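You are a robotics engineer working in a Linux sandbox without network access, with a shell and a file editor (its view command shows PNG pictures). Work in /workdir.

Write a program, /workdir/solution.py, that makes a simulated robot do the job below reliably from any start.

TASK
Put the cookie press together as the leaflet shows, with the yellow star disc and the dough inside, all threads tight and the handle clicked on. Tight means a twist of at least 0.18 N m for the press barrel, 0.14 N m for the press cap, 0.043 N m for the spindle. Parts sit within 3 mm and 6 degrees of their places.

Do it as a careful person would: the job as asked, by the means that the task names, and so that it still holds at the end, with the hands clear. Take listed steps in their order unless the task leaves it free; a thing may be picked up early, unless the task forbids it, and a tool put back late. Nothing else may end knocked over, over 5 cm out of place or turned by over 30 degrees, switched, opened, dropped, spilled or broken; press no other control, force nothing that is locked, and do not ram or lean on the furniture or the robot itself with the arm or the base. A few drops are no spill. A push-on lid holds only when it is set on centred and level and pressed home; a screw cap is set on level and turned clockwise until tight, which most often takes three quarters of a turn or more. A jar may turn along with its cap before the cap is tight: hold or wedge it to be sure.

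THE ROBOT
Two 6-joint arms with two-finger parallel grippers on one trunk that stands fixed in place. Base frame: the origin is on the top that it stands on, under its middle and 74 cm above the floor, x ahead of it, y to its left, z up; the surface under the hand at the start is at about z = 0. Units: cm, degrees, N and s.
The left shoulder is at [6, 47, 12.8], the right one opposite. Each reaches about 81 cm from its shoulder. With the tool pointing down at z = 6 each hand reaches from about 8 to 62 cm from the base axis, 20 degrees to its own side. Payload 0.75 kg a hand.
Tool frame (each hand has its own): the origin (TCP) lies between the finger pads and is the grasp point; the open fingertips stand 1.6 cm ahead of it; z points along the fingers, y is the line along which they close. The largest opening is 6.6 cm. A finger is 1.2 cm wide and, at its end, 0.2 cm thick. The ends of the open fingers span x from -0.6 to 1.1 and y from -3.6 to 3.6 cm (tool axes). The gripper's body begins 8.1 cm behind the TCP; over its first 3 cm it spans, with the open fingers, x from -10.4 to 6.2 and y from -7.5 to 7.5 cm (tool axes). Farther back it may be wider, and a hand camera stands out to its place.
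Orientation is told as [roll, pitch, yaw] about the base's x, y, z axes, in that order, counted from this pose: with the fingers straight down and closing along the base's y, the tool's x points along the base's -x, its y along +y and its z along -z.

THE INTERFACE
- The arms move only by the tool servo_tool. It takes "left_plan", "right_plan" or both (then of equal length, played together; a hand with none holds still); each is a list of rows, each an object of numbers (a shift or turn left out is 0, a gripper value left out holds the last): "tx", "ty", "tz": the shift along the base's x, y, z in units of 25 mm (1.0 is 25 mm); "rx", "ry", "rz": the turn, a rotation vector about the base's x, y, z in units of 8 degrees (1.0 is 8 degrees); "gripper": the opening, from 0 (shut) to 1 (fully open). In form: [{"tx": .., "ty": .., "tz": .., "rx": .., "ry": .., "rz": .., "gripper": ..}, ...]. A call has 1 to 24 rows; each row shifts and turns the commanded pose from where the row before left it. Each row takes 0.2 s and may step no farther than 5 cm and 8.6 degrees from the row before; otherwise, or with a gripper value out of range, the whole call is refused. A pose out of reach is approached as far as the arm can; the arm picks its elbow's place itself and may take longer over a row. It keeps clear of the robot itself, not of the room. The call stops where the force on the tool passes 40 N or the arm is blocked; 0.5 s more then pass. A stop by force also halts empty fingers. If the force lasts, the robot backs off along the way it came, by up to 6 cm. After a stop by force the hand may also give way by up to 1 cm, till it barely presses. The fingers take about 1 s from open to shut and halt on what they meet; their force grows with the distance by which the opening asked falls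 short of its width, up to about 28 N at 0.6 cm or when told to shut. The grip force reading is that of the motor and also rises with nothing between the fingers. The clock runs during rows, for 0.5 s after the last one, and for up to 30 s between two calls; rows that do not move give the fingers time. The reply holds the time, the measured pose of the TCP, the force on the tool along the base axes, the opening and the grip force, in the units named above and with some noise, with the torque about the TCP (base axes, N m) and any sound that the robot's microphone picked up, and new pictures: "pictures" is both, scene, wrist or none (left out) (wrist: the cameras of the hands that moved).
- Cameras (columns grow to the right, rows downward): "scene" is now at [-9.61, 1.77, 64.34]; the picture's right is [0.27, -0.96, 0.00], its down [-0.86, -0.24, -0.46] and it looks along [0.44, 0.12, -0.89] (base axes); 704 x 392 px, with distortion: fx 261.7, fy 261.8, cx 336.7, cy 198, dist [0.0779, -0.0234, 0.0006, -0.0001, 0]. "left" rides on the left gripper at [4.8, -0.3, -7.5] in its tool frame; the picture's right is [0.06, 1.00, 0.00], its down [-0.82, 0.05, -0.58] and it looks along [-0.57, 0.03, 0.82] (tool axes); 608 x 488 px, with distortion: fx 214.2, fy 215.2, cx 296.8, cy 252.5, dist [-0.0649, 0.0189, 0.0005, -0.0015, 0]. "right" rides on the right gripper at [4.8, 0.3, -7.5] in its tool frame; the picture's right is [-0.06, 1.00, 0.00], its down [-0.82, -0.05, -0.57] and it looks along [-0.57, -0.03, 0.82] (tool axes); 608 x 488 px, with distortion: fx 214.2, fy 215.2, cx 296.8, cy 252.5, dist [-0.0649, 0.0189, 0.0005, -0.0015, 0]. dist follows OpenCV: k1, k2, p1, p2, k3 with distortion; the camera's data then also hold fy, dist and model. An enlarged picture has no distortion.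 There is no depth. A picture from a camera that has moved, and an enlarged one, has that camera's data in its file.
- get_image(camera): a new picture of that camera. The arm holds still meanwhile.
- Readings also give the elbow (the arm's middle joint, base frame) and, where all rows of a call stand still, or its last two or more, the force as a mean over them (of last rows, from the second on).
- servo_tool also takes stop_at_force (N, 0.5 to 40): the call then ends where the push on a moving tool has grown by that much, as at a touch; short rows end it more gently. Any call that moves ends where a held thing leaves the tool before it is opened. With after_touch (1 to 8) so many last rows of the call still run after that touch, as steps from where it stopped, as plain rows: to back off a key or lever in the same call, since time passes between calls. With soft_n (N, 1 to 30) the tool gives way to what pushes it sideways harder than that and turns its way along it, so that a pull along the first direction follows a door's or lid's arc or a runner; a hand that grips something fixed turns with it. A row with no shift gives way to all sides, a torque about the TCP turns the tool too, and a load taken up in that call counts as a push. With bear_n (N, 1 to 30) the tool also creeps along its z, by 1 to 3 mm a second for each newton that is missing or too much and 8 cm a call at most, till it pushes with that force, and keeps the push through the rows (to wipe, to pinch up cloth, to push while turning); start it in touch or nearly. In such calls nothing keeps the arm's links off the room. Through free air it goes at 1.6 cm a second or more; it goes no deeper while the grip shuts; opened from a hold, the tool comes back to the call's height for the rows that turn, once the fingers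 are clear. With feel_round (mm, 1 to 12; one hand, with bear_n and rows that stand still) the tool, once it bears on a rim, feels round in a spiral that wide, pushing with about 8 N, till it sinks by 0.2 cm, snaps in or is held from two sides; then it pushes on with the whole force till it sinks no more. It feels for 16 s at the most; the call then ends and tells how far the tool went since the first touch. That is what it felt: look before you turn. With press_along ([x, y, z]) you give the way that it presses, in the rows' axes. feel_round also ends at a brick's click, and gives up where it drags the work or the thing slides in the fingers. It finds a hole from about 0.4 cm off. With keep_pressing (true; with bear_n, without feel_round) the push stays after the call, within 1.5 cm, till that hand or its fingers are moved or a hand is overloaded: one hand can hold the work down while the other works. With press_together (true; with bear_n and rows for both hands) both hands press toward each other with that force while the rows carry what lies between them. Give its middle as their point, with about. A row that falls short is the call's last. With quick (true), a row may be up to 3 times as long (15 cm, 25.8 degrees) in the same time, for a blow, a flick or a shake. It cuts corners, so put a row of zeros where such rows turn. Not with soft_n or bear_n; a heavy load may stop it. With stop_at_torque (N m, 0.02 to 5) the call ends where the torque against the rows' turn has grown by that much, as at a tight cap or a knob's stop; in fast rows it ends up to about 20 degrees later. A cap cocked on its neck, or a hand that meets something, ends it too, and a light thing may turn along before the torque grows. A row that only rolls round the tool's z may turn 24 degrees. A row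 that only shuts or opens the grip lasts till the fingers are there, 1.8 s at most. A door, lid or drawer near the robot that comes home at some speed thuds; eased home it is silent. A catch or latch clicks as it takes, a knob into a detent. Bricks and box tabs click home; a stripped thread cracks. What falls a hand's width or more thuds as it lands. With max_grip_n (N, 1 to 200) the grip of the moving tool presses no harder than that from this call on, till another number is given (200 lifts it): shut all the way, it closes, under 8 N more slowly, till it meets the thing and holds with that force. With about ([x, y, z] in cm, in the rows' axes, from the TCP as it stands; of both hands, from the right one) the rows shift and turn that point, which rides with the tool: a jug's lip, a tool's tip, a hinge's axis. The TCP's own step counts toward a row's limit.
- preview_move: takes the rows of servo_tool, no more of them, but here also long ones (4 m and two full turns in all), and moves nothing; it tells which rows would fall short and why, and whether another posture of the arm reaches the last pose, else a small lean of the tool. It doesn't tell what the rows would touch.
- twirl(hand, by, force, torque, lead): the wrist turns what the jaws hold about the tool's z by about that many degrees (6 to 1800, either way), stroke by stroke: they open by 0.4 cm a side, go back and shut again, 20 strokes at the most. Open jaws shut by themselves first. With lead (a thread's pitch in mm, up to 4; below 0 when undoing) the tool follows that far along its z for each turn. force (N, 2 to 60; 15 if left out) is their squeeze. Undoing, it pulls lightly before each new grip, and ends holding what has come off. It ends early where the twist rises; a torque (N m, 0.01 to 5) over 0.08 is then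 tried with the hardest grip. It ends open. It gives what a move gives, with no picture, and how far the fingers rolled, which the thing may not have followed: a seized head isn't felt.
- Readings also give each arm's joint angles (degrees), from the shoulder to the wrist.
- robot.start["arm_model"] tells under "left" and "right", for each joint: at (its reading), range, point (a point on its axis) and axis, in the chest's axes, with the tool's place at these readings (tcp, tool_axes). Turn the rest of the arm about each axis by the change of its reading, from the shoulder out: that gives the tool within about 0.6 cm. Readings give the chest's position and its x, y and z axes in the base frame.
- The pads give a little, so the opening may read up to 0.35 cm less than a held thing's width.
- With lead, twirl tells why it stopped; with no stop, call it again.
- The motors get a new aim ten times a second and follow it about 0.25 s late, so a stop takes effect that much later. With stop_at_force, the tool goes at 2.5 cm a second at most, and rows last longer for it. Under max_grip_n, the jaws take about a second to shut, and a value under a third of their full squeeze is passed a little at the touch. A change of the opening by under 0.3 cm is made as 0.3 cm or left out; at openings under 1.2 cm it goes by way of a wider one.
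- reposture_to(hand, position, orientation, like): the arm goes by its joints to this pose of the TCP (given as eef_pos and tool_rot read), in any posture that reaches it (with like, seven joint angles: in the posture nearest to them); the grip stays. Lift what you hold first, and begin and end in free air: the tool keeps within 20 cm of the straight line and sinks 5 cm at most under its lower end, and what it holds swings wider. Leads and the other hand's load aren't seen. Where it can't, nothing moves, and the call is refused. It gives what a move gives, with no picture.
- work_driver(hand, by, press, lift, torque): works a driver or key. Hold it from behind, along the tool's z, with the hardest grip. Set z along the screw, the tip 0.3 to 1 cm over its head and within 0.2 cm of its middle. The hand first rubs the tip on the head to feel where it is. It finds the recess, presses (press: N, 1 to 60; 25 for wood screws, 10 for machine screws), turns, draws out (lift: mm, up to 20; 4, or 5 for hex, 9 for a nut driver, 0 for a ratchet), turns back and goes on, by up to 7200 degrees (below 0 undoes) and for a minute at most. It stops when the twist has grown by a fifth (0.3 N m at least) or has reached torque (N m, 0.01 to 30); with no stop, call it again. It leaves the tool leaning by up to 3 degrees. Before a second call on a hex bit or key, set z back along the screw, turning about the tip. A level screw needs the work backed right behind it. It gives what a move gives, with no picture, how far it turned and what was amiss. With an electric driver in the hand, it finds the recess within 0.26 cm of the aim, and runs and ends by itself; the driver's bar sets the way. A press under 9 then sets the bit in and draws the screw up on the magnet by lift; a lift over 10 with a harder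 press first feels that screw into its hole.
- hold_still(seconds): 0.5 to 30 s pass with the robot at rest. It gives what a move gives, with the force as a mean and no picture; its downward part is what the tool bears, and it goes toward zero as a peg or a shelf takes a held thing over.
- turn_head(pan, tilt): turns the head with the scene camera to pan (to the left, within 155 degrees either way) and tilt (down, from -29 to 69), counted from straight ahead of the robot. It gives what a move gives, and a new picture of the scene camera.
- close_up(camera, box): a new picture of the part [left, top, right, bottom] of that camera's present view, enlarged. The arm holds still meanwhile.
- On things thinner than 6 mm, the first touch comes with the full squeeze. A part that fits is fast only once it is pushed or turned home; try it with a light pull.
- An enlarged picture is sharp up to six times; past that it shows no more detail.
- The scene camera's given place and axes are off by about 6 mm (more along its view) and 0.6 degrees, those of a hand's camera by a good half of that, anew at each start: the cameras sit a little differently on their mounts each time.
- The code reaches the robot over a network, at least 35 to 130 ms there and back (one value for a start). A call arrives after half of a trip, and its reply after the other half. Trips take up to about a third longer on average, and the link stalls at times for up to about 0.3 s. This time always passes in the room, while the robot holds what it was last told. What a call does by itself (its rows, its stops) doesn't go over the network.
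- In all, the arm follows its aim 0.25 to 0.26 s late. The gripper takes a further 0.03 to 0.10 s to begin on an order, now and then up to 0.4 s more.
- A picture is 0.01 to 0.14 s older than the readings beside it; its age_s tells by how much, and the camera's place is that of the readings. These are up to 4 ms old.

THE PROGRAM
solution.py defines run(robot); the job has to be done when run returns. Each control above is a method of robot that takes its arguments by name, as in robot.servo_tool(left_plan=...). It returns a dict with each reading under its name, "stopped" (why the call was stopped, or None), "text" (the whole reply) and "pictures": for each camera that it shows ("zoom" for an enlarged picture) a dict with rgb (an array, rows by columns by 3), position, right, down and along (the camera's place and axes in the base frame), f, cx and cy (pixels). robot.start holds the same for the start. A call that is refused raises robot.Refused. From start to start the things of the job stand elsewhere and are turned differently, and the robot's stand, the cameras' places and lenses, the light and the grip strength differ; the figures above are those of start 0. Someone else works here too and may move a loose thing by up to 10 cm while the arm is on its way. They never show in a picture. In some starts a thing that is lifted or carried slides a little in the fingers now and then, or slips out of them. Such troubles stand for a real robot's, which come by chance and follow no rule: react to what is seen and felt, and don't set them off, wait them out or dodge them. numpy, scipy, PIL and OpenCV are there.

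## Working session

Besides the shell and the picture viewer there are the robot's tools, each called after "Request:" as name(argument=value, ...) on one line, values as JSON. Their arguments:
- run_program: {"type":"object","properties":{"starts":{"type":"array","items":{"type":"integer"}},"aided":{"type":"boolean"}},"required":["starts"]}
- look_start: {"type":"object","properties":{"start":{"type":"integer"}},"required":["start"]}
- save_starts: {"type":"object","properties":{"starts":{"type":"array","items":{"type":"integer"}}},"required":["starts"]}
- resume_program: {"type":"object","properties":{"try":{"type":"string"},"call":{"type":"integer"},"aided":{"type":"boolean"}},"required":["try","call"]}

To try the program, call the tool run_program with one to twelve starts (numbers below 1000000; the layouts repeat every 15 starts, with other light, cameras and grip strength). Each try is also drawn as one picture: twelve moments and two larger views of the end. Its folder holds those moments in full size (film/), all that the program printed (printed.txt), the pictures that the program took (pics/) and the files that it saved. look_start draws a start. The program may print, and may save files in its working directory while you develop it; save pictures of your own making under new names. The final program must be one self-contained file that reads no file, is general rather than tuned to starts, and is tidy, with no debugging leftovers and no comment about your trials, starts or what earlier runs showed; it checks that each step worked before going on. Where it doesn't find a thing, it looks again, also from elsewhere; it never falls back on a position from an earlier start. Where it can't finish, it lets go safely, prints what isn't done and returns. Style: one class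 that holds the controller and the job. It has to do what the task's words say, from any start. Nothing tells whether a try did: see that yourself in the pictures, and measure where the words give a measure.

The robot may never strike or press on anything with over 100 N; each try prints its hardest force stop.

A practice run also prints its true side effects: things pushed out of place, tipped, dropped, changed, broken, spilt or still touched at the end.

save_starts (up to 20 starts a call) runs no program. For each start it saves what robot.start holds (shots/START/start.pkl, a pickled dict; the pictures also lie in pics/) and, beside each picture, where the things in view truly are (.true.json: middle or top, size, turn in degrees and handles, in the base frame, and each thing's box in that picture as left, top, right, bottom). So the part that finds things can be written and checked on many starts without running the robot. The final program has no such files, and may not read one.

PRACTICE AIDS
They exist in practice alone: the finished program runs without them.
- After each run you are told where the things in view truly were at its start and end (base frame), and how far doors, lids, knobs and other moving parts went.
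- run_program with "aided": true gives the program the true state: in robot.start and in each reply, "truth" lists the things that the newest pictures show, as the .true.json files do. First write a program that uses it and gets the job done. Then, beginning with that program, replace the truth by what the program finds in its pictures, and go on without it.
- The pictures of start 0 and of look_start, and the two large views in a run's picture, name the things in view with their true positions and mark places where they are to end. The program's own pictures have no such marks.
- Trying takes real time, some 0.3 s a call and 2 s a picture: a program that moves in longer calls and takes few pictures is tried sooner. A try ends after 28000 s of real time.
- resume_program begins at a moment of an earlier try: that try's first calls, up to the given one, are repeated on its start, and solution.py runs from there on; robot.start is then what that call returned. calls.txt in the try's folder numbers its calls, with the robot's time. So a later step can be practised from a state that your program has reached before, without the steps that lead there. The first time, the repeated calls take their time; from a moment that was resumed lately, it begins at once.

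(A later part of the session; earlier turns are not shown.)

```bash
cd /workdir && cat mk.sh && ls src dev && wc -l src/* && cat src/a_base.py src/b_shapes.py
```

```text
#!/bin/bash
cd /workdir; cat src/*.py dev/harness.py dev/trace.py > solution.py; python3 -m pyflakes solution.py 2>/dev/null | head; python3 -c "import solution"
dev:
B.pkl
a1.py
a2.py
a3.py
a4.py
a5.py
a6.py
b1.py
base.py
cam.py
collect.py
dbg.py
dims.pkl
e1.py
e2.py
e3.py
e4.py
e5.py
e6.py
e7.py
e8.py
e9.py
ed.py
exp.py
f1.py
fit0.py
fitself.py
fitself2.py
harness.py
kin.py
ld.py
mont.py
off.py
probe.py
rp.py
t1.py
tr.py
trace.py
tz.py
v1.py
x3.pkl
x4.pkl
zs.py

src:
a_base.py
b_shapes.py
c_vision.py
d_motion.py
e_see.py
f_job.py
  159 src/a_base.py
  162 src/b_shapes.py
  259 src/c_vision.py
  289 src/d_motion.py
  281 src/e_see.py
  487 src/f_job.py
 1637 total
"""Put the cookie press together: foot ring, star disc, barrel, dough, piston, cap, spindle, handle.

Units are cm, degrees and N. A pose is a 4x4 matrix. Joints are counted the same way on both arms
(waist, shoulder, elbow, forearm roll, wrist pitch, wrist roll); a growing wrist roll is clockwise
seen from above when the fingers point down.
"""
from functools import cache
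from itertools import pairwise, product
from types import SimpleNamespace as Record

import cv2
import numpy as np
from scipy.spatial.transform import Rotation

# ---------------------------------------------------------------- geometry

X, Y, Z = np.eye(3)
DOWN = np.diag([-1.0, 1.0, -1.0])


def norm(v):
    return np.linalg.norm(v, axis=-1)


def unit(v):
    return v / (norm(v)[..., None] + 1e-12)


def turn(vector):
    return Rotation.from_rotvec(vector, degrees=True).as_matrix()


def turn_of(matrix):
    return Rotation.from_matrix(matrix).as_rotvec(degrees=True)


def pose(place=(0, 0, 0), axes=np.eye(3)):
    place, axes = np.asarray(place, float), np.asarray(axes)
    result = np.zeros(np.broadcast_shapes(place.shape[:-1], axes.shape[:-2]) + (4, 4))
    result[..., :3, :3], result[..., :3, 3], result[..., 3, 3] = axes, place, 1
    return result


def inverse(T):
    back = np.swapaxes(T[..., :3, :3], -1, -2)
    return pose(-(back @ T[..., :3, 3:])[..., 0], back)


def carry(T, points):
    """Points (..., n, 3) taken through the poses T."""
    return points @ np.swapaxes(T[..., :3, :3], -1, -2) + T[..., None, :3, 3]


def moved(T, step):
    """T shifted by step[:3] and turned about its own origin by step[3:]."""
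    return pose(T[..., :3, 3] + step[..., :3], turn(step[..., 3:]) @ T[..., :3, :3])


def step_between(A, B):
    turned = turn_of(B[..., :3, :3] @ np.swapaxes(A[..., :3, :3], -1, -2))
    return np.concatenate([B[..., :3, 3] - A[..., :3, 3], turned], -1)


def shifted(T, shift):
    return pose(T[..., :3, 3] + shift, T[..., :3, :3])


def about(axis, degrees):
    return turn(np.multiply.outer(degrees, axis).reshape(-1, 3)).reshape(np.shape(degrees) + (3, 3))


def swing(a, b):
    """The least turn that takes the direction a to b."""
    return Rotation.align_vectors(b, a)[0].as_matrix()


def tilt_of(T):
    """Angle between a pose's z and the vertical, 0 to 180."""
    return np.degrees(np.arccos(np.clip(T[..., 2, 2], -1, 1)))


# ---------------------------------------------------------------- the arms

HANDS = ("left", "right")
SHOULDER = {"left": np.array([6.0, 47.0, 12.8]), "right": np.array([6.0, -47.0, 12.8])}
UPPER_ARM, FOREARM, WRIST_TO_TCP, UPPER_ARM_KINK = 30.59, 30.0, 19.97, 11.22
JOINT_LOW = np.array([-170, -100, 33, -120, 16, -168])
JOINT_HIGH = np.array([170, 66, 172, 120, 122, 168])
JOINT_STIFFNESS = np.array([43, 265, 227, 10, 37, 10.4])      # N m / rad
JOINT_PLAY = np.array([0.3, 1.0, 0.8, 0.45, 0.35, 0.3])       # width of each joint's friction band
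JOINT_SAG = np.array([0, -0.8, -0.5, 0, -0.1, 0])             # command minus reading, mid-band
FULL_OPENING, FINGER_TIP = 6.6, 1.6


def links(hand, q):
    """Elbow, wrist and the frames after each joint, for joint vectors (..., 6)."""
    q = np.asarray(q, float)
    frames = [about(Z, q[..., 0])]
    for joint, axis in zip(range(1, 6), (Y, Y, Z, Y, Z)):
        frames.append(frames[-1] @ about(axis, q[..., joint]))
    elbow = SHOULDER[hand] + UPPER_ARM * frames[1] @ about(Y, UPPER_ARM_KINK)[:, 2]
    return elbow, elbow + FOREARM * frames[2][..., 2], frames


def forward(hand, q):
    _, wrist, frames = links(hand, q)
    return pose(wrist + WRIST_TO_TCP * frames[5][..., 2], frames[5])


def solve(hand, T):
    """Joints for the tool poses T; the elbow comes out stretched where T is out of reach."""
    d = T[..., :3, 3] - WRIST_TO_TCP * T[..., :3, 2] - SHOULDER[hand]
    waist = np.degrees(np.arctan2(d[..., 1], d[..., 0]))
    cos = (norm(d) ** 2 - UPPER_ARM ** 2 - FOREARM ** 2) / (2 * UPPER_ARM * FOREARM)
    bend = np.arccos(np.clip(cos, -1, 1))
    upper = (np.arctan2(norm(d[..., :2]), d[..., 2])
             - np.arctan2(FOREARM * np.sin(bend), UPPER_ARM + FOREARM * np.cos(bend)))
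    shoulder, elbow = np.degrees(upper) - UPPER_ARM_KINK, np.degrees(bend) + UPPER_ARM_KINK
    M = np.swapaxes(about(Z, waist) @ about(Y, shoulder + elbow), -1, -2) @ T[..., :3, :3]
    wrist = np.degrees([np.arctan2(M[..., 1, 2], M[..., 0, 2]), np.arccos(np.clip(M[..., 2, 2], -1, 1)),
                        np.arctan2(M[..., 2, 1], -M[..., 2, 0])])
    return np.stack([waist, shoulder, elbow, *wrist], -1)


def jacobian(hand, q):
    """Shift (cm) and turn (degrees) of the tool for one degree of each joint."""
    elbow, wrist, frames = links(hand, q)
    tcp = wrist + WRIST_TO_TCP * frames[5][:, 2]
    axes = np.array([frame[:, k] for frame, k in zip(frames, (2, 1, 1, 2, 1, 2))])
    levers = tcp - np.array([SHOULDER[hand]] * 2 + [elbow] + [wrist] * 3)
    return np.vstack([np.radians(np.cross(axes, levers).T), axes.T])


def in_range(q):
    return ((q >= JOINT_LOW) & (q <= JOINT_HIGH)).all(-1)


def hand_balls(width):
    """Balls (x, y, z, radius) in the tool frame that cover the gripper at an opening."""
    balls = []
    for back in (0.25, 0.8, 1.5, 2.3, 3.2, 4.3, 5.6, 7.0, 8.5):
        radius = max(0.25, 0.1 + 0.205 * back)
        for x in {min(-0.6 + radius, 0.25), 0.25, max(1.1 - radius, 0.25)}:
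            balls += [(x, side * (width / 2 + radius), FINGER_TIP - back, radius) for side in (-1, 1)]
    balls += [(x, y, -10, 2.2) for x in (-1.5, 1.5) for y in (-5.4, -2.7, 0, 2.7, 5.4)]
    balls += [(4.4, y, -8.6, 2.4) for y in (-0.8, 0.8)]
    return np.array(balls + [(-4.5, 0, -11.8, 2.6), (-8.4, 0, -11.8, 2.6), (0, 0, -14, 4), (0, 0, -19, 3.6)])


def arm_balls(hand, q, width):
    """Middles (..., n, 3) and radii (n) of balls that cover hand and arm."""
    elbow, wrist, frames = links(hand, q)
    balls = hand_balls(width)
    share = np.linspace(0.15, 1, 7)[:, None]
    middles = [carry(pose(wrist + WRIST_TO_TCP * frames[5][..., 2], frames[5]), balls[:, :3]),
               wrist[..., None, :] + share * (elbow - wrist)[..., None, :],
               elbow[..., None, :] + share[:4] * (SHOULDER[hand] - elbow)[..., None, :]]
    return np.concatenate(middles, -2), np.concatenate([balls[:, 3], np.full(11, 3.8)])


# ---------------------------------------------------------------- the things

def tube(radius, bottom, top, bore=0.0, taper=0.0):
    return Record(round=True, outer=radius, inner=bore, bottom=bottom, top=top, taper=taper)


def slab(half_length, half_width, bottom, top, taper=0.0):
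    return Record(round=False, outer=half_length, inner=half_width, bottom=bottom, top=top, taper=taper)


def shape(solids, colour=None, rims=(), walls=(), lines=(), ridges=(), squash=1.0):
    """Solids, colour and the edges that show: circles (radius, z), flanks (radius, z, z), straight
    lines (two ends) and bright circles. The origin is the middle of the underside, z the axis.
    Squash narrows it along its y. Scale is the number of pixels to a cm at which it is sought."""
    height = max(s.top for s in solids)
    size = max(np.hypot(np.hypot(s.outer, 0 if s.round else s.inner), max(s.top - height / 2, height / 2 - s.bottom))
               for s in solids)
    return Record(solids=solids, colour=colour, rims=rims, walls=walls, lines=np.array(lines), ridges=ridges,
                  stretch=np.array([1, squash, 1]), height=height, size=size, middle=height / 2 * Z,
                  scale=12 if ridges else min(9, 80 / size))


def loop(corners):
    return list(zip(corners, corners[1:] + corners[:1]))


def disc(colour):
    return shape([tube(2.45, 0, 0.4)], colour, rims=[(2.45, 0), (2.45, 0.4)])


def dough(squash):
    return shape([tube(1.96, 0, 7.2)], "beige", rims=[(1.94, 0.05), (1.94, 7.15)], walls=[(2.0, 0.2, 7.0)], squash=squash)


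# Ranges of log(red / green), log(green / blue) and log brightness, counted from the table's grey.
COLOURS = {
    "red": [(0.7, 3), (-0.5, 0.6), (-2, 0.5)],
    "yellow": [(0.05, 0.5), (0.75, 3), (-1.5, 1)],
    "green": [(-2, -0.35), (0.25, 1.5), (-1.2, 0.5)],
    "blue": [(-1.2, -0.15), (-1.3, -0.3), (-1.2, 0.5)],
    "beige": [(0.08, 0.5), (0.25, 0.9), (-1.0, 1)],
    "white": [(-0.08, 0.16), (-0.06, 0.24), (0.1, 2)],
    "metal": [(-0.2, 0.15), (-0.2, 0.2), (-1.2, 2)],
}
WING = [(-3.5, 2.05), (3.5, 2.05), (4, 1.55), (4, 0.5), (3.5, 0), (-3.5, 0), (-4, 0.5), (-4, 1.55)]
ARM_BASE = [tube(11.8, 0, 2.2), tube(9.8, 2.2, 7.5), tube(5.5, 7.5, 12)]
SHAPES = {
    "ring": shape([tube(4.0, 0, 0.25, 1.82), tube(4.0, 0.25, 1.35, 1.82, 0.95), tube(2.95, 1.35, 2.7, 2.55)], "metal",
                  rims=[(4.0, 0.25), (2.97, 1.3), (2.95, 2.7), (2.67, 2.7), (1.82, 1.35)], walls=[(2.95, 1.3, 2.7)]),
    "disc": disc("yellow"),
    "barrel": shape([tube(2.5, 0, 10.5, 2.2)], "clear", walls=[(2.5, 1.2, 9.3)],
                    ridges=[(2.49, z) for z in (0.2, 0.5, 0.8, 9.6, 9.9, 10.2)]),
    "dough": dough(1),
    "gripped dough": dough(0.875),
    "piston": shape([tube(2.1, 0, 1.2), tube(0.9, 1.2, 2.7)], "white",
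                    rims=[(2.08, 0.05), (2.08, 1.18), (0.9, 1.2), (0.87, 2.66)], walls=[(2.1, 0, 1.2), (0.9, 1.2, 2.7)]),
    "cap": shape([tube(2.9, 0, 1.65, 0.8), tube(1.2, 1.65, 2.6, 0.8)], "red",
                 rims=[(2.92, 0.1), (2.83, 1.65), (1.2, 1.65), (1.2, 2.62), (0.8, 2.62)], walls=[(2.9, 0, 1.65)]),
    "spindle": shape([tube(0.6, 0, 6.8), tube(0.8, 6.8, 8.8), tube(0.4, 8.8, 10)], "metal",
                     rims=[(0.6, 0), (0.8, 6.9), (0.74, 8.78), (0.38, 9.93)],
                     walls=[(0.6, 0, 6.8), (0.8, 6.8, 8.8), (0.4, 8.8, 10)]),
    "handle": shape([tube(1.1, 0, 2.3), slab(3.8, 0.45, 0, 2.05)], "red", rims=[(1.1, 0), (1.0, 2.25)],
                    walls=[(1.1, 0, 2.1)], lines=[edge for y in (-0.45, 0.45) for edge in loop([(x, y, z) for x, z in WING])]
                    + [((x, -0.45, z), (x, 0.45, z)) for x, z in WING]),
    "green disc": disc("green"),
    "blue disc": disc("blue"),
    "block": shape([tube(3, 0, 0.75), tube(1.6, 0.75, 3.6, 0.83)], "beige",
                   rims=[(3, 0), (2.98, 0.75), (1.6, 0.75), (1.6, 3.6), (0.85, 3.6)], walls=[(1.6, 0.75, 3.6)]),
    "saucer": shape([tube(5.6, 0, 0.7)], "white", rims=[(5.6, 0.7)]),
    "board": shape([slab(11.5, 3.5, 0, 1.2)]),
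    "leaflet": shape([slab(21, 15.3, 0, 26.5, 0.577)], "white",
                     lines=loop([(-21, -15.3, 0), (21, -15.3, 0), (21, 0, 26.5), (-21, 0, 26.5)])),
    "mast foot": shape([tube(5.3, 0, 6)]),
    "mast": shape([tube(2.3, 0, 62)]),
    "left base": shape(ARM_BASE),
    "right base": shape(ARM_BASE),
}
ROBOT_BODY = {"mast foot": pose(), "mast": pose(2.5 * X, turn(-17 * Y)),
              "left base": pose(SHOULDER["left"] * [1, 1, 0]), "right base": pose(SHOULDER["right"] * [1, 1, 0])}
# Tilts about its x at which a thing may rest, each with the yaws at which to seek it.
HALF_TURN, FULL_TURN = range(0, 180, 12), range(0, 360, 12)
RESTS = {"leaflet": [(0, range(-130, -49, 8))], "barrel": [(0, [0]), (90, HALF_TURN)], "dough": [(0, [0]), (90, HALF_TURN)],
         "spindle": [(88, FULL_TURN)], "handle": [(0, HALF_TURN)]}
THREAD_PITCH = 0.3
POST_TOP, SAUCER_WELL, BLOCK_WELL = 2.2, 0.6, 0.8
TABLE_CORNERS = np.array([(-10, -44, 0), (-10, 42, 0), (44, 42, 5), (44, -48, 5)])
TABLE_CELLS = [np.array([x, y, 2.0]) for x in range(-8, 57, 8) for y in range(-52, 53, 8)]


def part(grip, width, opening, force, rim=0.0, entered=0.0, lands=0.0, seat=0.0, turns=0, push=0, tight=0.0):
    """How a part is taken and fitted: the TCP's height on it, its width there, the opening and squeeze for it;
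    the heights of its underside at the rim, once it has entered, where it lands or is let go, and in its place;
    for a thread the degrees that it needs, the push that keeps the foot from turning, and the twist asked."""
    return Record(**locals())


PARTS = {
    "ring": part(3.0, 5.76, 6.6, 20),
    "disc": part(1.15, 4.8, 6.0, 15, 3.1, 3.5, 3.2, 1.4),
    "barrel": part(9.5, 4.85, 6.6, 200, 2.7, 2.52, 2.35, 1.8, turns=720, push=21, tight=0.18),
    "dough": part(6.8, 3.5, 5.3, 5, 12.3, 8.5, 7.4, 1.8),
    "piston": part(3.05, 1.68, 3.0, 15, 12.3, 9.9, 9.25, 8.95),
    "cap": part(3.4, 2.2, 3.8, 200, 12.3, 12.08, 11.9, 11.3, turns=720, push=20, tight=0.14),
    "spindle": part(8.6, 1.48, 3.0, 200, 13.9, 13.7, 13.5, 12.6, turns=1080, push=7, tight=0.043),
    "handle": part(2.6, 2.1, 3.6, 200, 22.6, 22.05, 21.55, 21.45),
}


def distance(name, points):
    """Signed distance of points, given in a thing's own frame, from its surface."""
    x, y, z = np.moveaxis(points / SHAPES[name].stretch, -1, 0)
    radial, nearest = np.hypot(x, y), np.inf
    for s in SHAPES[name].solids:
        drawn_in, slant = s.taper * (np.clip(z, s.bottom, s.top) - s.bottom), np.hypot(1, s.taper)
        if s.round:
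            side = np.maximum((radial - s.outer + drawn_in) / slant, s.inner - radial if s.inner else -np.inf)
        else:
            side = np.maximum(np.abs(x) - s.outer, (np.abs(y) - s.inner + drawn_in) / slant)
        end = np.maximum(s.bottom - z, z - s.top)
        outside = np.hypot(np.maximum(side, 0), np.maximum(end, 0))
        nearest = np.minimum(nearest, outside + np.minimum(np.maximum(side, end), 0))
    return nearest


def circle(radius, z, count):
    angle = np.linspace(0, 2 * np.pi, count, endpoint=False)
    return np.stack([radius * np.cos(angle), radius * np.sin(angle), np.full(count, z)], -1)


@cache
def hull(name):
    """Points spread over the outside of a thing."""
    points = []
    for s in SHAPES[name].solids:
        for z in np.linspace(s.bottom, s.top, int((s.top - s.bottom) / 2.5) + 2):
            if s.round:
                points += list(circle(s.outer - s.taper * (z - s.bottom), z, 12))
            else:
                half = s.inner - s.taper * (z - s.bottom)
                points += [(x, y, z) for x in np.linspace(-s.outer, s.outer, 5) for y in (-half, half)]
    return np.array(points)


@cache
def flesh(name):
    """Points spread through the inside of a thing."""
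    looks = SHAPES[name]
    points = looks.middle + np.random.default_rng(0).uniform(-1, 1, (20000, 3)) * looks.size
    return points[distance(name, points) < -0.1][:50]


@cache
def resting(name):
    """The poses in which a thing may rest on the table, with its middle over the origin."""
    poses = []
    for tilt, yaws in RESTS.get(name, [(0, [0])]):
        for yaw in yaws:
            axes = turn(yaw * Z) @ turn(tilt * X)
            place = -axes @ SHAPES[name].middle
            poses.append(pose([*place[:2], -(hull(name) @ axes.T)[:, 2].min()], axes))
    return poses
```

```bash
cd /workdir && cat src/c_vision.py
```

```text
# ---------------------------------------------------------------- pictures

def outline(name, eye):
    """Points along a thing's edges as an eye in its frame sees them, their directions, and which are bright lines."""
    looks, points, ways = SHAPES[name], [], []
    spacing, eye = max(0.45, looks.size / 16), eye / looks.stretch
    for radius, z in [*looks.rims, *looks.ridges]:
        points.append(circle(radius, z, 10 + int(4 * radius / spacing)))
        ways.append(np.cross(Z, points[-1]))
    bright = np.concatenate([np.full(len(p), k >= len(looks.rims)) for k, p in enumerate(points)] + [[]])
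    lines = list(looks.lines)
    for radius, bottom, top in looks.walls:
        aside = np.degrees(np.arccos(min(radius / (norm(eye[:2]) + 1e-9), 1)))
        for angle in (aside, -aside) if aside else ():
            foot = turn(angle * Z) @ unit(eye * [1, 1, 0]) * radius
            lines.append((foot + bottom * Z, foot + top * Z))
    for a, b in lines:
        count = int(norm(b - a) / spacing) + 1
        points.append(a + np.outer((np.arange(count) + 0.5) / count, b - a))
        ways.append(np.tile(b - a, (count, 1)))
    points = np.vstack(points) * looks.stretch
    return points, unit(np.vstack(ways) * looks.stretch), np.r_[bright, np.zeros(len(points) - len(bright))] > 0


def shaded(points, eye, blockers):
    """Which points are hidden from the eye by blockers, a list of (name, pose)."""
    rays, hidden = unit(eye - points), np.zeros(len(points), bool)
    for name, T in blockers:
        looks = SHAPES[name]
        offset = T[:3, 3] + T[:3, :3] @ looks.middle - points
        along = (offset * rays).sum(1)
        half = np.sqrt(np.maximum(looks.size ** 2 - norm(offset) ** 2 + along ** 2, 0))
        near = ~hidden & (half > 0) & (along + half > 0.1)
        if looks.colour != "clear" and near.any():
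            first, last = np.maximum(along - half, 0.1)[near], np.minimum(along + half, norm(eye - points))[near]
            reach = first[:, None] + np.outer(last - first, np.linspace(0, 1, 36) ** 1.4)
            probes = points[near, None] + reach[..., None] * rays[near, None]
            hidden[near] = (distance(name, carry(inverse(T), probes)) < -0.04).any(1)
    return hidden


def camera_pose(picture):
    axes = np.array([picture["right"], picture["down"], picture["along"]], float).T
    return pose(picture["position"], Rotation.from_matrix(axes).as_matrix())


def pixels(picture, points):
    """Where points of the camera's frame appear in a picture."""
    x, y = np.moveaxis(np.clip(points[..., :2] / np.maximum(points[..., 2:], 1e-3), -3, 3), -1, 0)
    k1, k2, p1, p2, k3 = picture.get("dist", np.zeros(5))
    r2 = x * x + y * y
    swell = 1 + r2 * (k1 + r2 * (k2 + r2 * k3))
    swell = np.where(r2 < 3.5, swell, 2)
    u = x * swell + 2 * p1 * x * y + p2 * (r2 + 2 * x * x)
    v = y * swell + 2 * p2 * x * y + p1 * (r2 + 2 * y * y)
    return np.stack([picture["f"] * u + picture["cx"], picture.get("fy", picture["f"]) * v + picture["cy"]], -1)


def sample(image, places, border=cv2.BORDER_REPLICATE):
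    return cv2.remap(image, places.astype(np.float32), None, cv2.INTER_LINEAR, borderMode=border)


def blur(image, sigma):
    return cv2.GaussianBlur(image, (0, 0), sigma)


def view_of(camera, picture):
    """A picture with the table's grey, by which colours are judged, and the part that the black robot leaves free."""
    rgb = cv2.medianBlur(np.ascontiguousarray(picture["rgb"]), 5).astype(np.float32) + 1
    light, rows = rgb.mean(2), len(rgb)
    upper = rgb[:rows // 2, 100:-100] if camera in HANDS else rgb[rows // 4:3 * rows // 4, 200:-200]
    plain = upper[(upper.max(2) < 1.45 * upper.min(2)) & (upper.mean(2) > 0.55 * np.percentile(light, 80))]
    grey = np.median(plain, axis=0)
    dark = cv2.morphologyEx((rgb.max(2) < 0.5 * grey.max()).astype(np.uint8), cv2.MORPH_OPEN, np.ones((3, 3)))
    _, labels, stats, _ = cv2.connectedComponentsWithStats(dark)
    robot = dark * (stats[labels, cv2.CC_STAT_AREA] > 5000)
    free = cv2.erode(1 - robot, np.ones((7, 7)), borderType=cv2.BORDER_CONSTANT, borderValue=0)
    return Record(camera=camera, pictures=[picture | {"rgb": picture["rgb"].astype(np.float32) / grey}],
                  free=free.astype(np.float32))


def add_detail(view, zoom):
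    """Add an enlarged picture to a view, brought to the same brightness and colour."""
    whole, rgb = view.pictures[0], zoom["rgb"].astype(np.float32)
    v, u = np.mgrid[:rgb.shape[0]:4, :rgb.shape[1]:4]
    rays = np.dstack([(u - zoom["cx"]) / zoom["f"], (v - zoom["cy"]) / zoom["f"], np.ones(u.shape)])
    ratio = blur(sample(whole["rgb"], pixels(whole, rays)) + 0.01, 2) / blur(rgb[::4, ::4] + 1, 2)
    view.pictures.append(zoom | {"rgb": rgb * np.median(ratio, axis=(0, 1))})


def cut(view, middle, half, scale):
    """The view as a camera would show it that looks straight at middle: 2 * half cm wide, scale pixels to a cm."""
    depth, ahead = norm(middle), unit(middle)
    right = unit(np.cross(Y, ahead))
    axes, centre = np.stack([right, np.cross(ahead, right), ahead], 1), int(half * scale)
    u, v = np.meshgrid(*[np.arange(-centre, centre + 1) / scale] * 2)
    rays = np.stack([u, v, np.full_like(u, depth)], -1) @ axes.T
    for k, picture in enumerate(view.pictures):
        places, native = pixels(picture, rays), picture["f"] / middle[2]
        inside = ((places > 1) & (places < np.array(picture["rgb"].shape[1::-1]) - 2)).all(-1)
        if k == 0:
            image, free = np.ones_like(rays, np.float32), sample(view.free, places, cv2.BORDER_CONSTANT) > 0.9
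            sharpness = native
        if inside.any():
            softness = round(2 * native / scale) / 5
            if softness not in picture:
                picture[softness] = blur(picture["rgb"], softness) if softness > 0.5 else picture["rgb"]
            image[inside] = sample(picture[softness], places)[inside]
            sharpness = native if inside[centre, centre] else sharpness
    return Record(image=image, free=free, frame=pose(axes=axes), depth=depth, scale=scale, centre=centre,
                  sharpness=sharpness, cues={})


def spots(patch, points):
    """Where points of a patch's frame appear in it."""
    return patch.centre + patch.scale * patch.depth * points[..., :2] / points[..., 2:]


def drawn(patch, name, T, blockers):
    """The edges of a thing at T that nothing hides: points (patch frame), spots, normals, brightness flags."""
    points, ways, bright = outline(name, inverse(T)[:3, 3])
    points, ways = carry(T, points), ways @ T[:3, :3].T
    own = (points[:, 2] > 1) & ~shaded(points, np.zeros(3), [(name, T)])
    keep = own & ~shaded(points, np.zeros(3), blockers)
    at = spots(patch, points[keep])
    normals = unit(spots(patch, points[keep] + 0.01 * ways[keep]) - at)[:, ::-1] * [1, -1]
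    return Record(points=points[keep], at=at, normals=normals, bright=bright[keep], whole=own.sum() + 1e-9)


def cues(patch, colour):
    """For each pixel of a patch: how clearly an edge runs there, and how well it agrees with a colour.

    An edge is two planes that hold twice its angle. A clear thing shows by the fine stripes of its threads."""
    if colour not in patch.cues:
        image = np.log(patch.image + 0.25)
        if colour == "clear":
            light = blur(image.mean(2), 0.6)
            peaks, dips = (blur(np.minimum(cv2.morphologyEx(light, kind, np.ones((3, 3))), 0.04), 2)
                           for kind in (cv2.MORPH_TOPHAT, cv2.MORPH_BLACKHAT))
            stripes = np.maximum(0.7 * np.minimum(peaks, dips) + 0.5 * peaks - 0.0025, 0)
            edge, agrees = None, stripes / np.hypot(stripes, 0.007) * patch.free
        else:
            image = blur(image, 0.9)
            gx, gy = cv2.Sobel(image, -1, 1, 0) / 8, cv2.Sobel(image, -1, 0, 1) / 8
            xx, yy, xy = (gx * gx).mean(2), (gy * gy).mean(2), (gx * gy).mean(2)
            edge = np.dstack([xx - yy, 2 * xy]) * (patch.free / (xx + yy + 0.012 ** 2))[..., None]
            red, green, blue = np.moveaxis(np.log(blur(patch.image, 0.9) + 0.03), -1, 0)
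            agrees = patch.free * 1.0
            for value, (low, high) in zip((red - green, green - blue, (red + green + blue) / 3), COLOURS[colour]):
                agrees *= np.clip(1 - np.maximum(low - value, value - high) / 0.08, 0, 1)
        patch.cues[colour] = edge, agrees
    return patch.cues[colour]


def scores(patch, name, T, blockers, shifts):
    """How well a thing at T explains a patch, for each whole-pixel shift of its image, and how much of it shows."""
    def under(image, at):
        places = np.add.outer(shifts @ [1, len(image)], np.rint(at).astype(int) @ [1, len(image)])
        return image.reshape(-1, *image.shape[2:]).take(places, 0, mode="clip")

    edge, agrees = cues(patch, SHAPES[name].colour)
    edges = drawn(patch, name, T, blockers)
    free = under(patch.free, edges.at)
    seen, (nx, ny) = free.sum(1), edges.normals.T
    if SHAPES[name].colour == "clear":
        along = under(agrees, edges.at[edges.bright]).sum(1)
        return along / (free[:, edges.bright].sum(1) + 0.15 * edges.whole), seen / edges.whole
    along = np.tensordot(under(edge, edges.at), np.stack([nx * nx - ny * ny, 2 * nx * ny], -1))
    body = carry(T, flesh(name))
    body = spots(patch, body[~shaded(body, np.zeros(3), blockers)])
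    coloured = (under(agrees, body).sum(1) + 0.5) / (under(patch.free, body).sum(1) + 1)
    return along / (seen + 0.15 * edges.whole) * np.minimum(coloured / 0.7, 1), seen / edges.whole


def square(reach, pace=1):
    span = np.arange(-int(reach), int(reach) + 1, pace)
    return np.stack(np.meshgrid(span, span), -1).reshape(-1, 2)


def sensitivity(patch, edges, middle):
    """How far each edge point moves along its normal for a shift, and a turn about middle."""
    depth = edges.points[:, 2:]
    push = np.hstack([edges.normals, -(edges.normals * edges.points[:, :2]).sum(1, keepdims=True) / depth])
    push *= patch.depth / depth
    return np.hstack([push, np.radians(np.cross(edges.points - middle, push))])


def locate(patch, name, T, blockers, prior):
    """The step within the prior that suits a patch best: any shift across it, with the likeliest distortion."""
    middle = patch.depth * Z
    lateral = np.linalg.inv(prior[:2, :2] + 0.07 ** 2 * np.eye(2))
    shifts = square(3.6 * patch.scale / np.sqrt(np.linalg.eigvalsh(lateral)[0]))
    surprise = ((shifts @ lateral) * shifts).sum(1) / patch.scale ** 2
    shifts, surprise = shifts[surprise < 13], surprise[surprise < 13]
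    follows = prior[:, :2] @ lateral
    sizes, axes = np.linalg.eigh(prior - follows @ prior[:2])
    root = axes * np.sqrt(np.maximum(sizes, 0))
    effect = sensitivity(patch, drawn(patch, name, T, []), middle) @ root
    sizes, axes = np.linalg.eigh(effect.T @ effect / len(effect))
    pace = 1.1 / patch.scale / np.sqrt(sizes[-1])
    best = -1, None
    for amount in pace * np.arange(-min(int(2.6 / pace), 12), min(int(2.6 / pace), 12) + 1):
        step = amount * root @ axes[:, -1]
        score = scores(patch, name, moved_about(T, step, middle), blockers, shifts)[0] - 0.004 * (surprise + amount ** 2)
        if score.max() > best[0]:
            best = score.max(), step + follows @ shifts[score.argmax()] / patch.scale
    return best[1]


def lever(arm):
    """Takes a shift and turn of a frame to those of a point that lies arm away from its origin."""
    return np.block([[np.eye(3), np.radians(np.cross(np.eye(3), arm).T)], [np.zeros((3, 3)), np.eye(3)]])


def moved_about(T, step, point):
    return moved(T, np.r_[step[:3] + (turn(step[3:]) - np.eye(3)) @ (T[:3, 3] - point), step[3:]])


def snap(patch, edges, reach):
    """For each edge point: how far (cm) along its normal the nearest clear edge lies, and a weight."""
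    offsets = np.arange(-np.ceil(reach * patch.scale) - 3, np.ceil(reach * patch.scale) + 3.1)
    places = edges.at[:, None] + offsets[:, None] * edges.normals[:, None]
    aside = edges.normals[:, None, ::-1] * [1, -1] * 0.12 * patch.scale
    profile = sum(sample(patch.image, places + k * aside) for k in (-1, 0, 1)) / 3
    light = profile.mean(2)
    step = norm(profile[:, 3:-1] - profile[:, 1:-3]) / np.sqrt(3)
    ridge = light[:, 2:-2] - np.maximum(light[:, 4:], light[:, :-4]) * 0.5 - 0.25 * (light[:, 4:] + light[:, :-4])
    strength, offsets = np.where(edges.bright[:, None], ridge * 1.5, step), offsets[3:-3]
    before, here, after = strength[:, :-2], strength[:, 1:-1], strength[:, 2:]
    worth = (here >= before) * (here >= after) * np.clip(here, 0, 0.12) * np.exp(-1.4 * (offsets / patch.scale / reach) ** 2)
    best = np.arange(len(worth)), worth.argmax(1)
    between = 0.5 * (before - after)[best] / np.minimum((before - 2 * here + after)[best], -1e-6)
    free = sample(patch.free.astype(np.float32), edges.at[None])[0] > 0.9
    weight = free * (worth[best] > 0.004) * np.clip(here[best] / 0.06, 0, 1)
    return (offsets[best[1]] + np.clip(between, -1, 1)) / patch.scale, weight, free


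def fit(patch, name, T, blockers, prior, step):
    """Refine the step (shift and turn about its middle) that lays a thing's edges on a patch's.

    Returns the step, the information matrix and vector of the measurement, and the share of edges that fit."""
    middle = carry(T, SHAPES[name].middle[None])[0]
    noise = 0.02 + 0.35 / patch.sharpness
    for reach in 2 * noise + np.array([0.22, 0.14, 0.08, 0.04, 0.03, 0.03]) * 20 / patch.scale:
        edges = drawn(patch, name, moved_about(T, step, middle), blockers)
        if len(edges.at) < 8:
            return step, np.zeros((6, 6)), np.zeros(6), 0
        miss, weight, free = snap(patch, edges, reach)
        J = sensitivity(patch, edges, middle + step[:3])
        target = miss + J @ step
        for _ in range(3):
            left = (target - J @ step) / max(noise, 0.3 * reach)
            weights = weight / (1 + left ** 2) / (2 * noise) ** 2
            information, pull = J.T @ (J * weights[:, None]), J.T @ (target * weights)
            step = prior @ np.linalg.solve(information @ prior + np.eye(6), pull)
    close = np.abs(target - J @ step) < 1.5 * noise
    return step, information, pull, (close * np.minimum(2 * weight, 1)).sum() / max(free.sum(), 8)
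```

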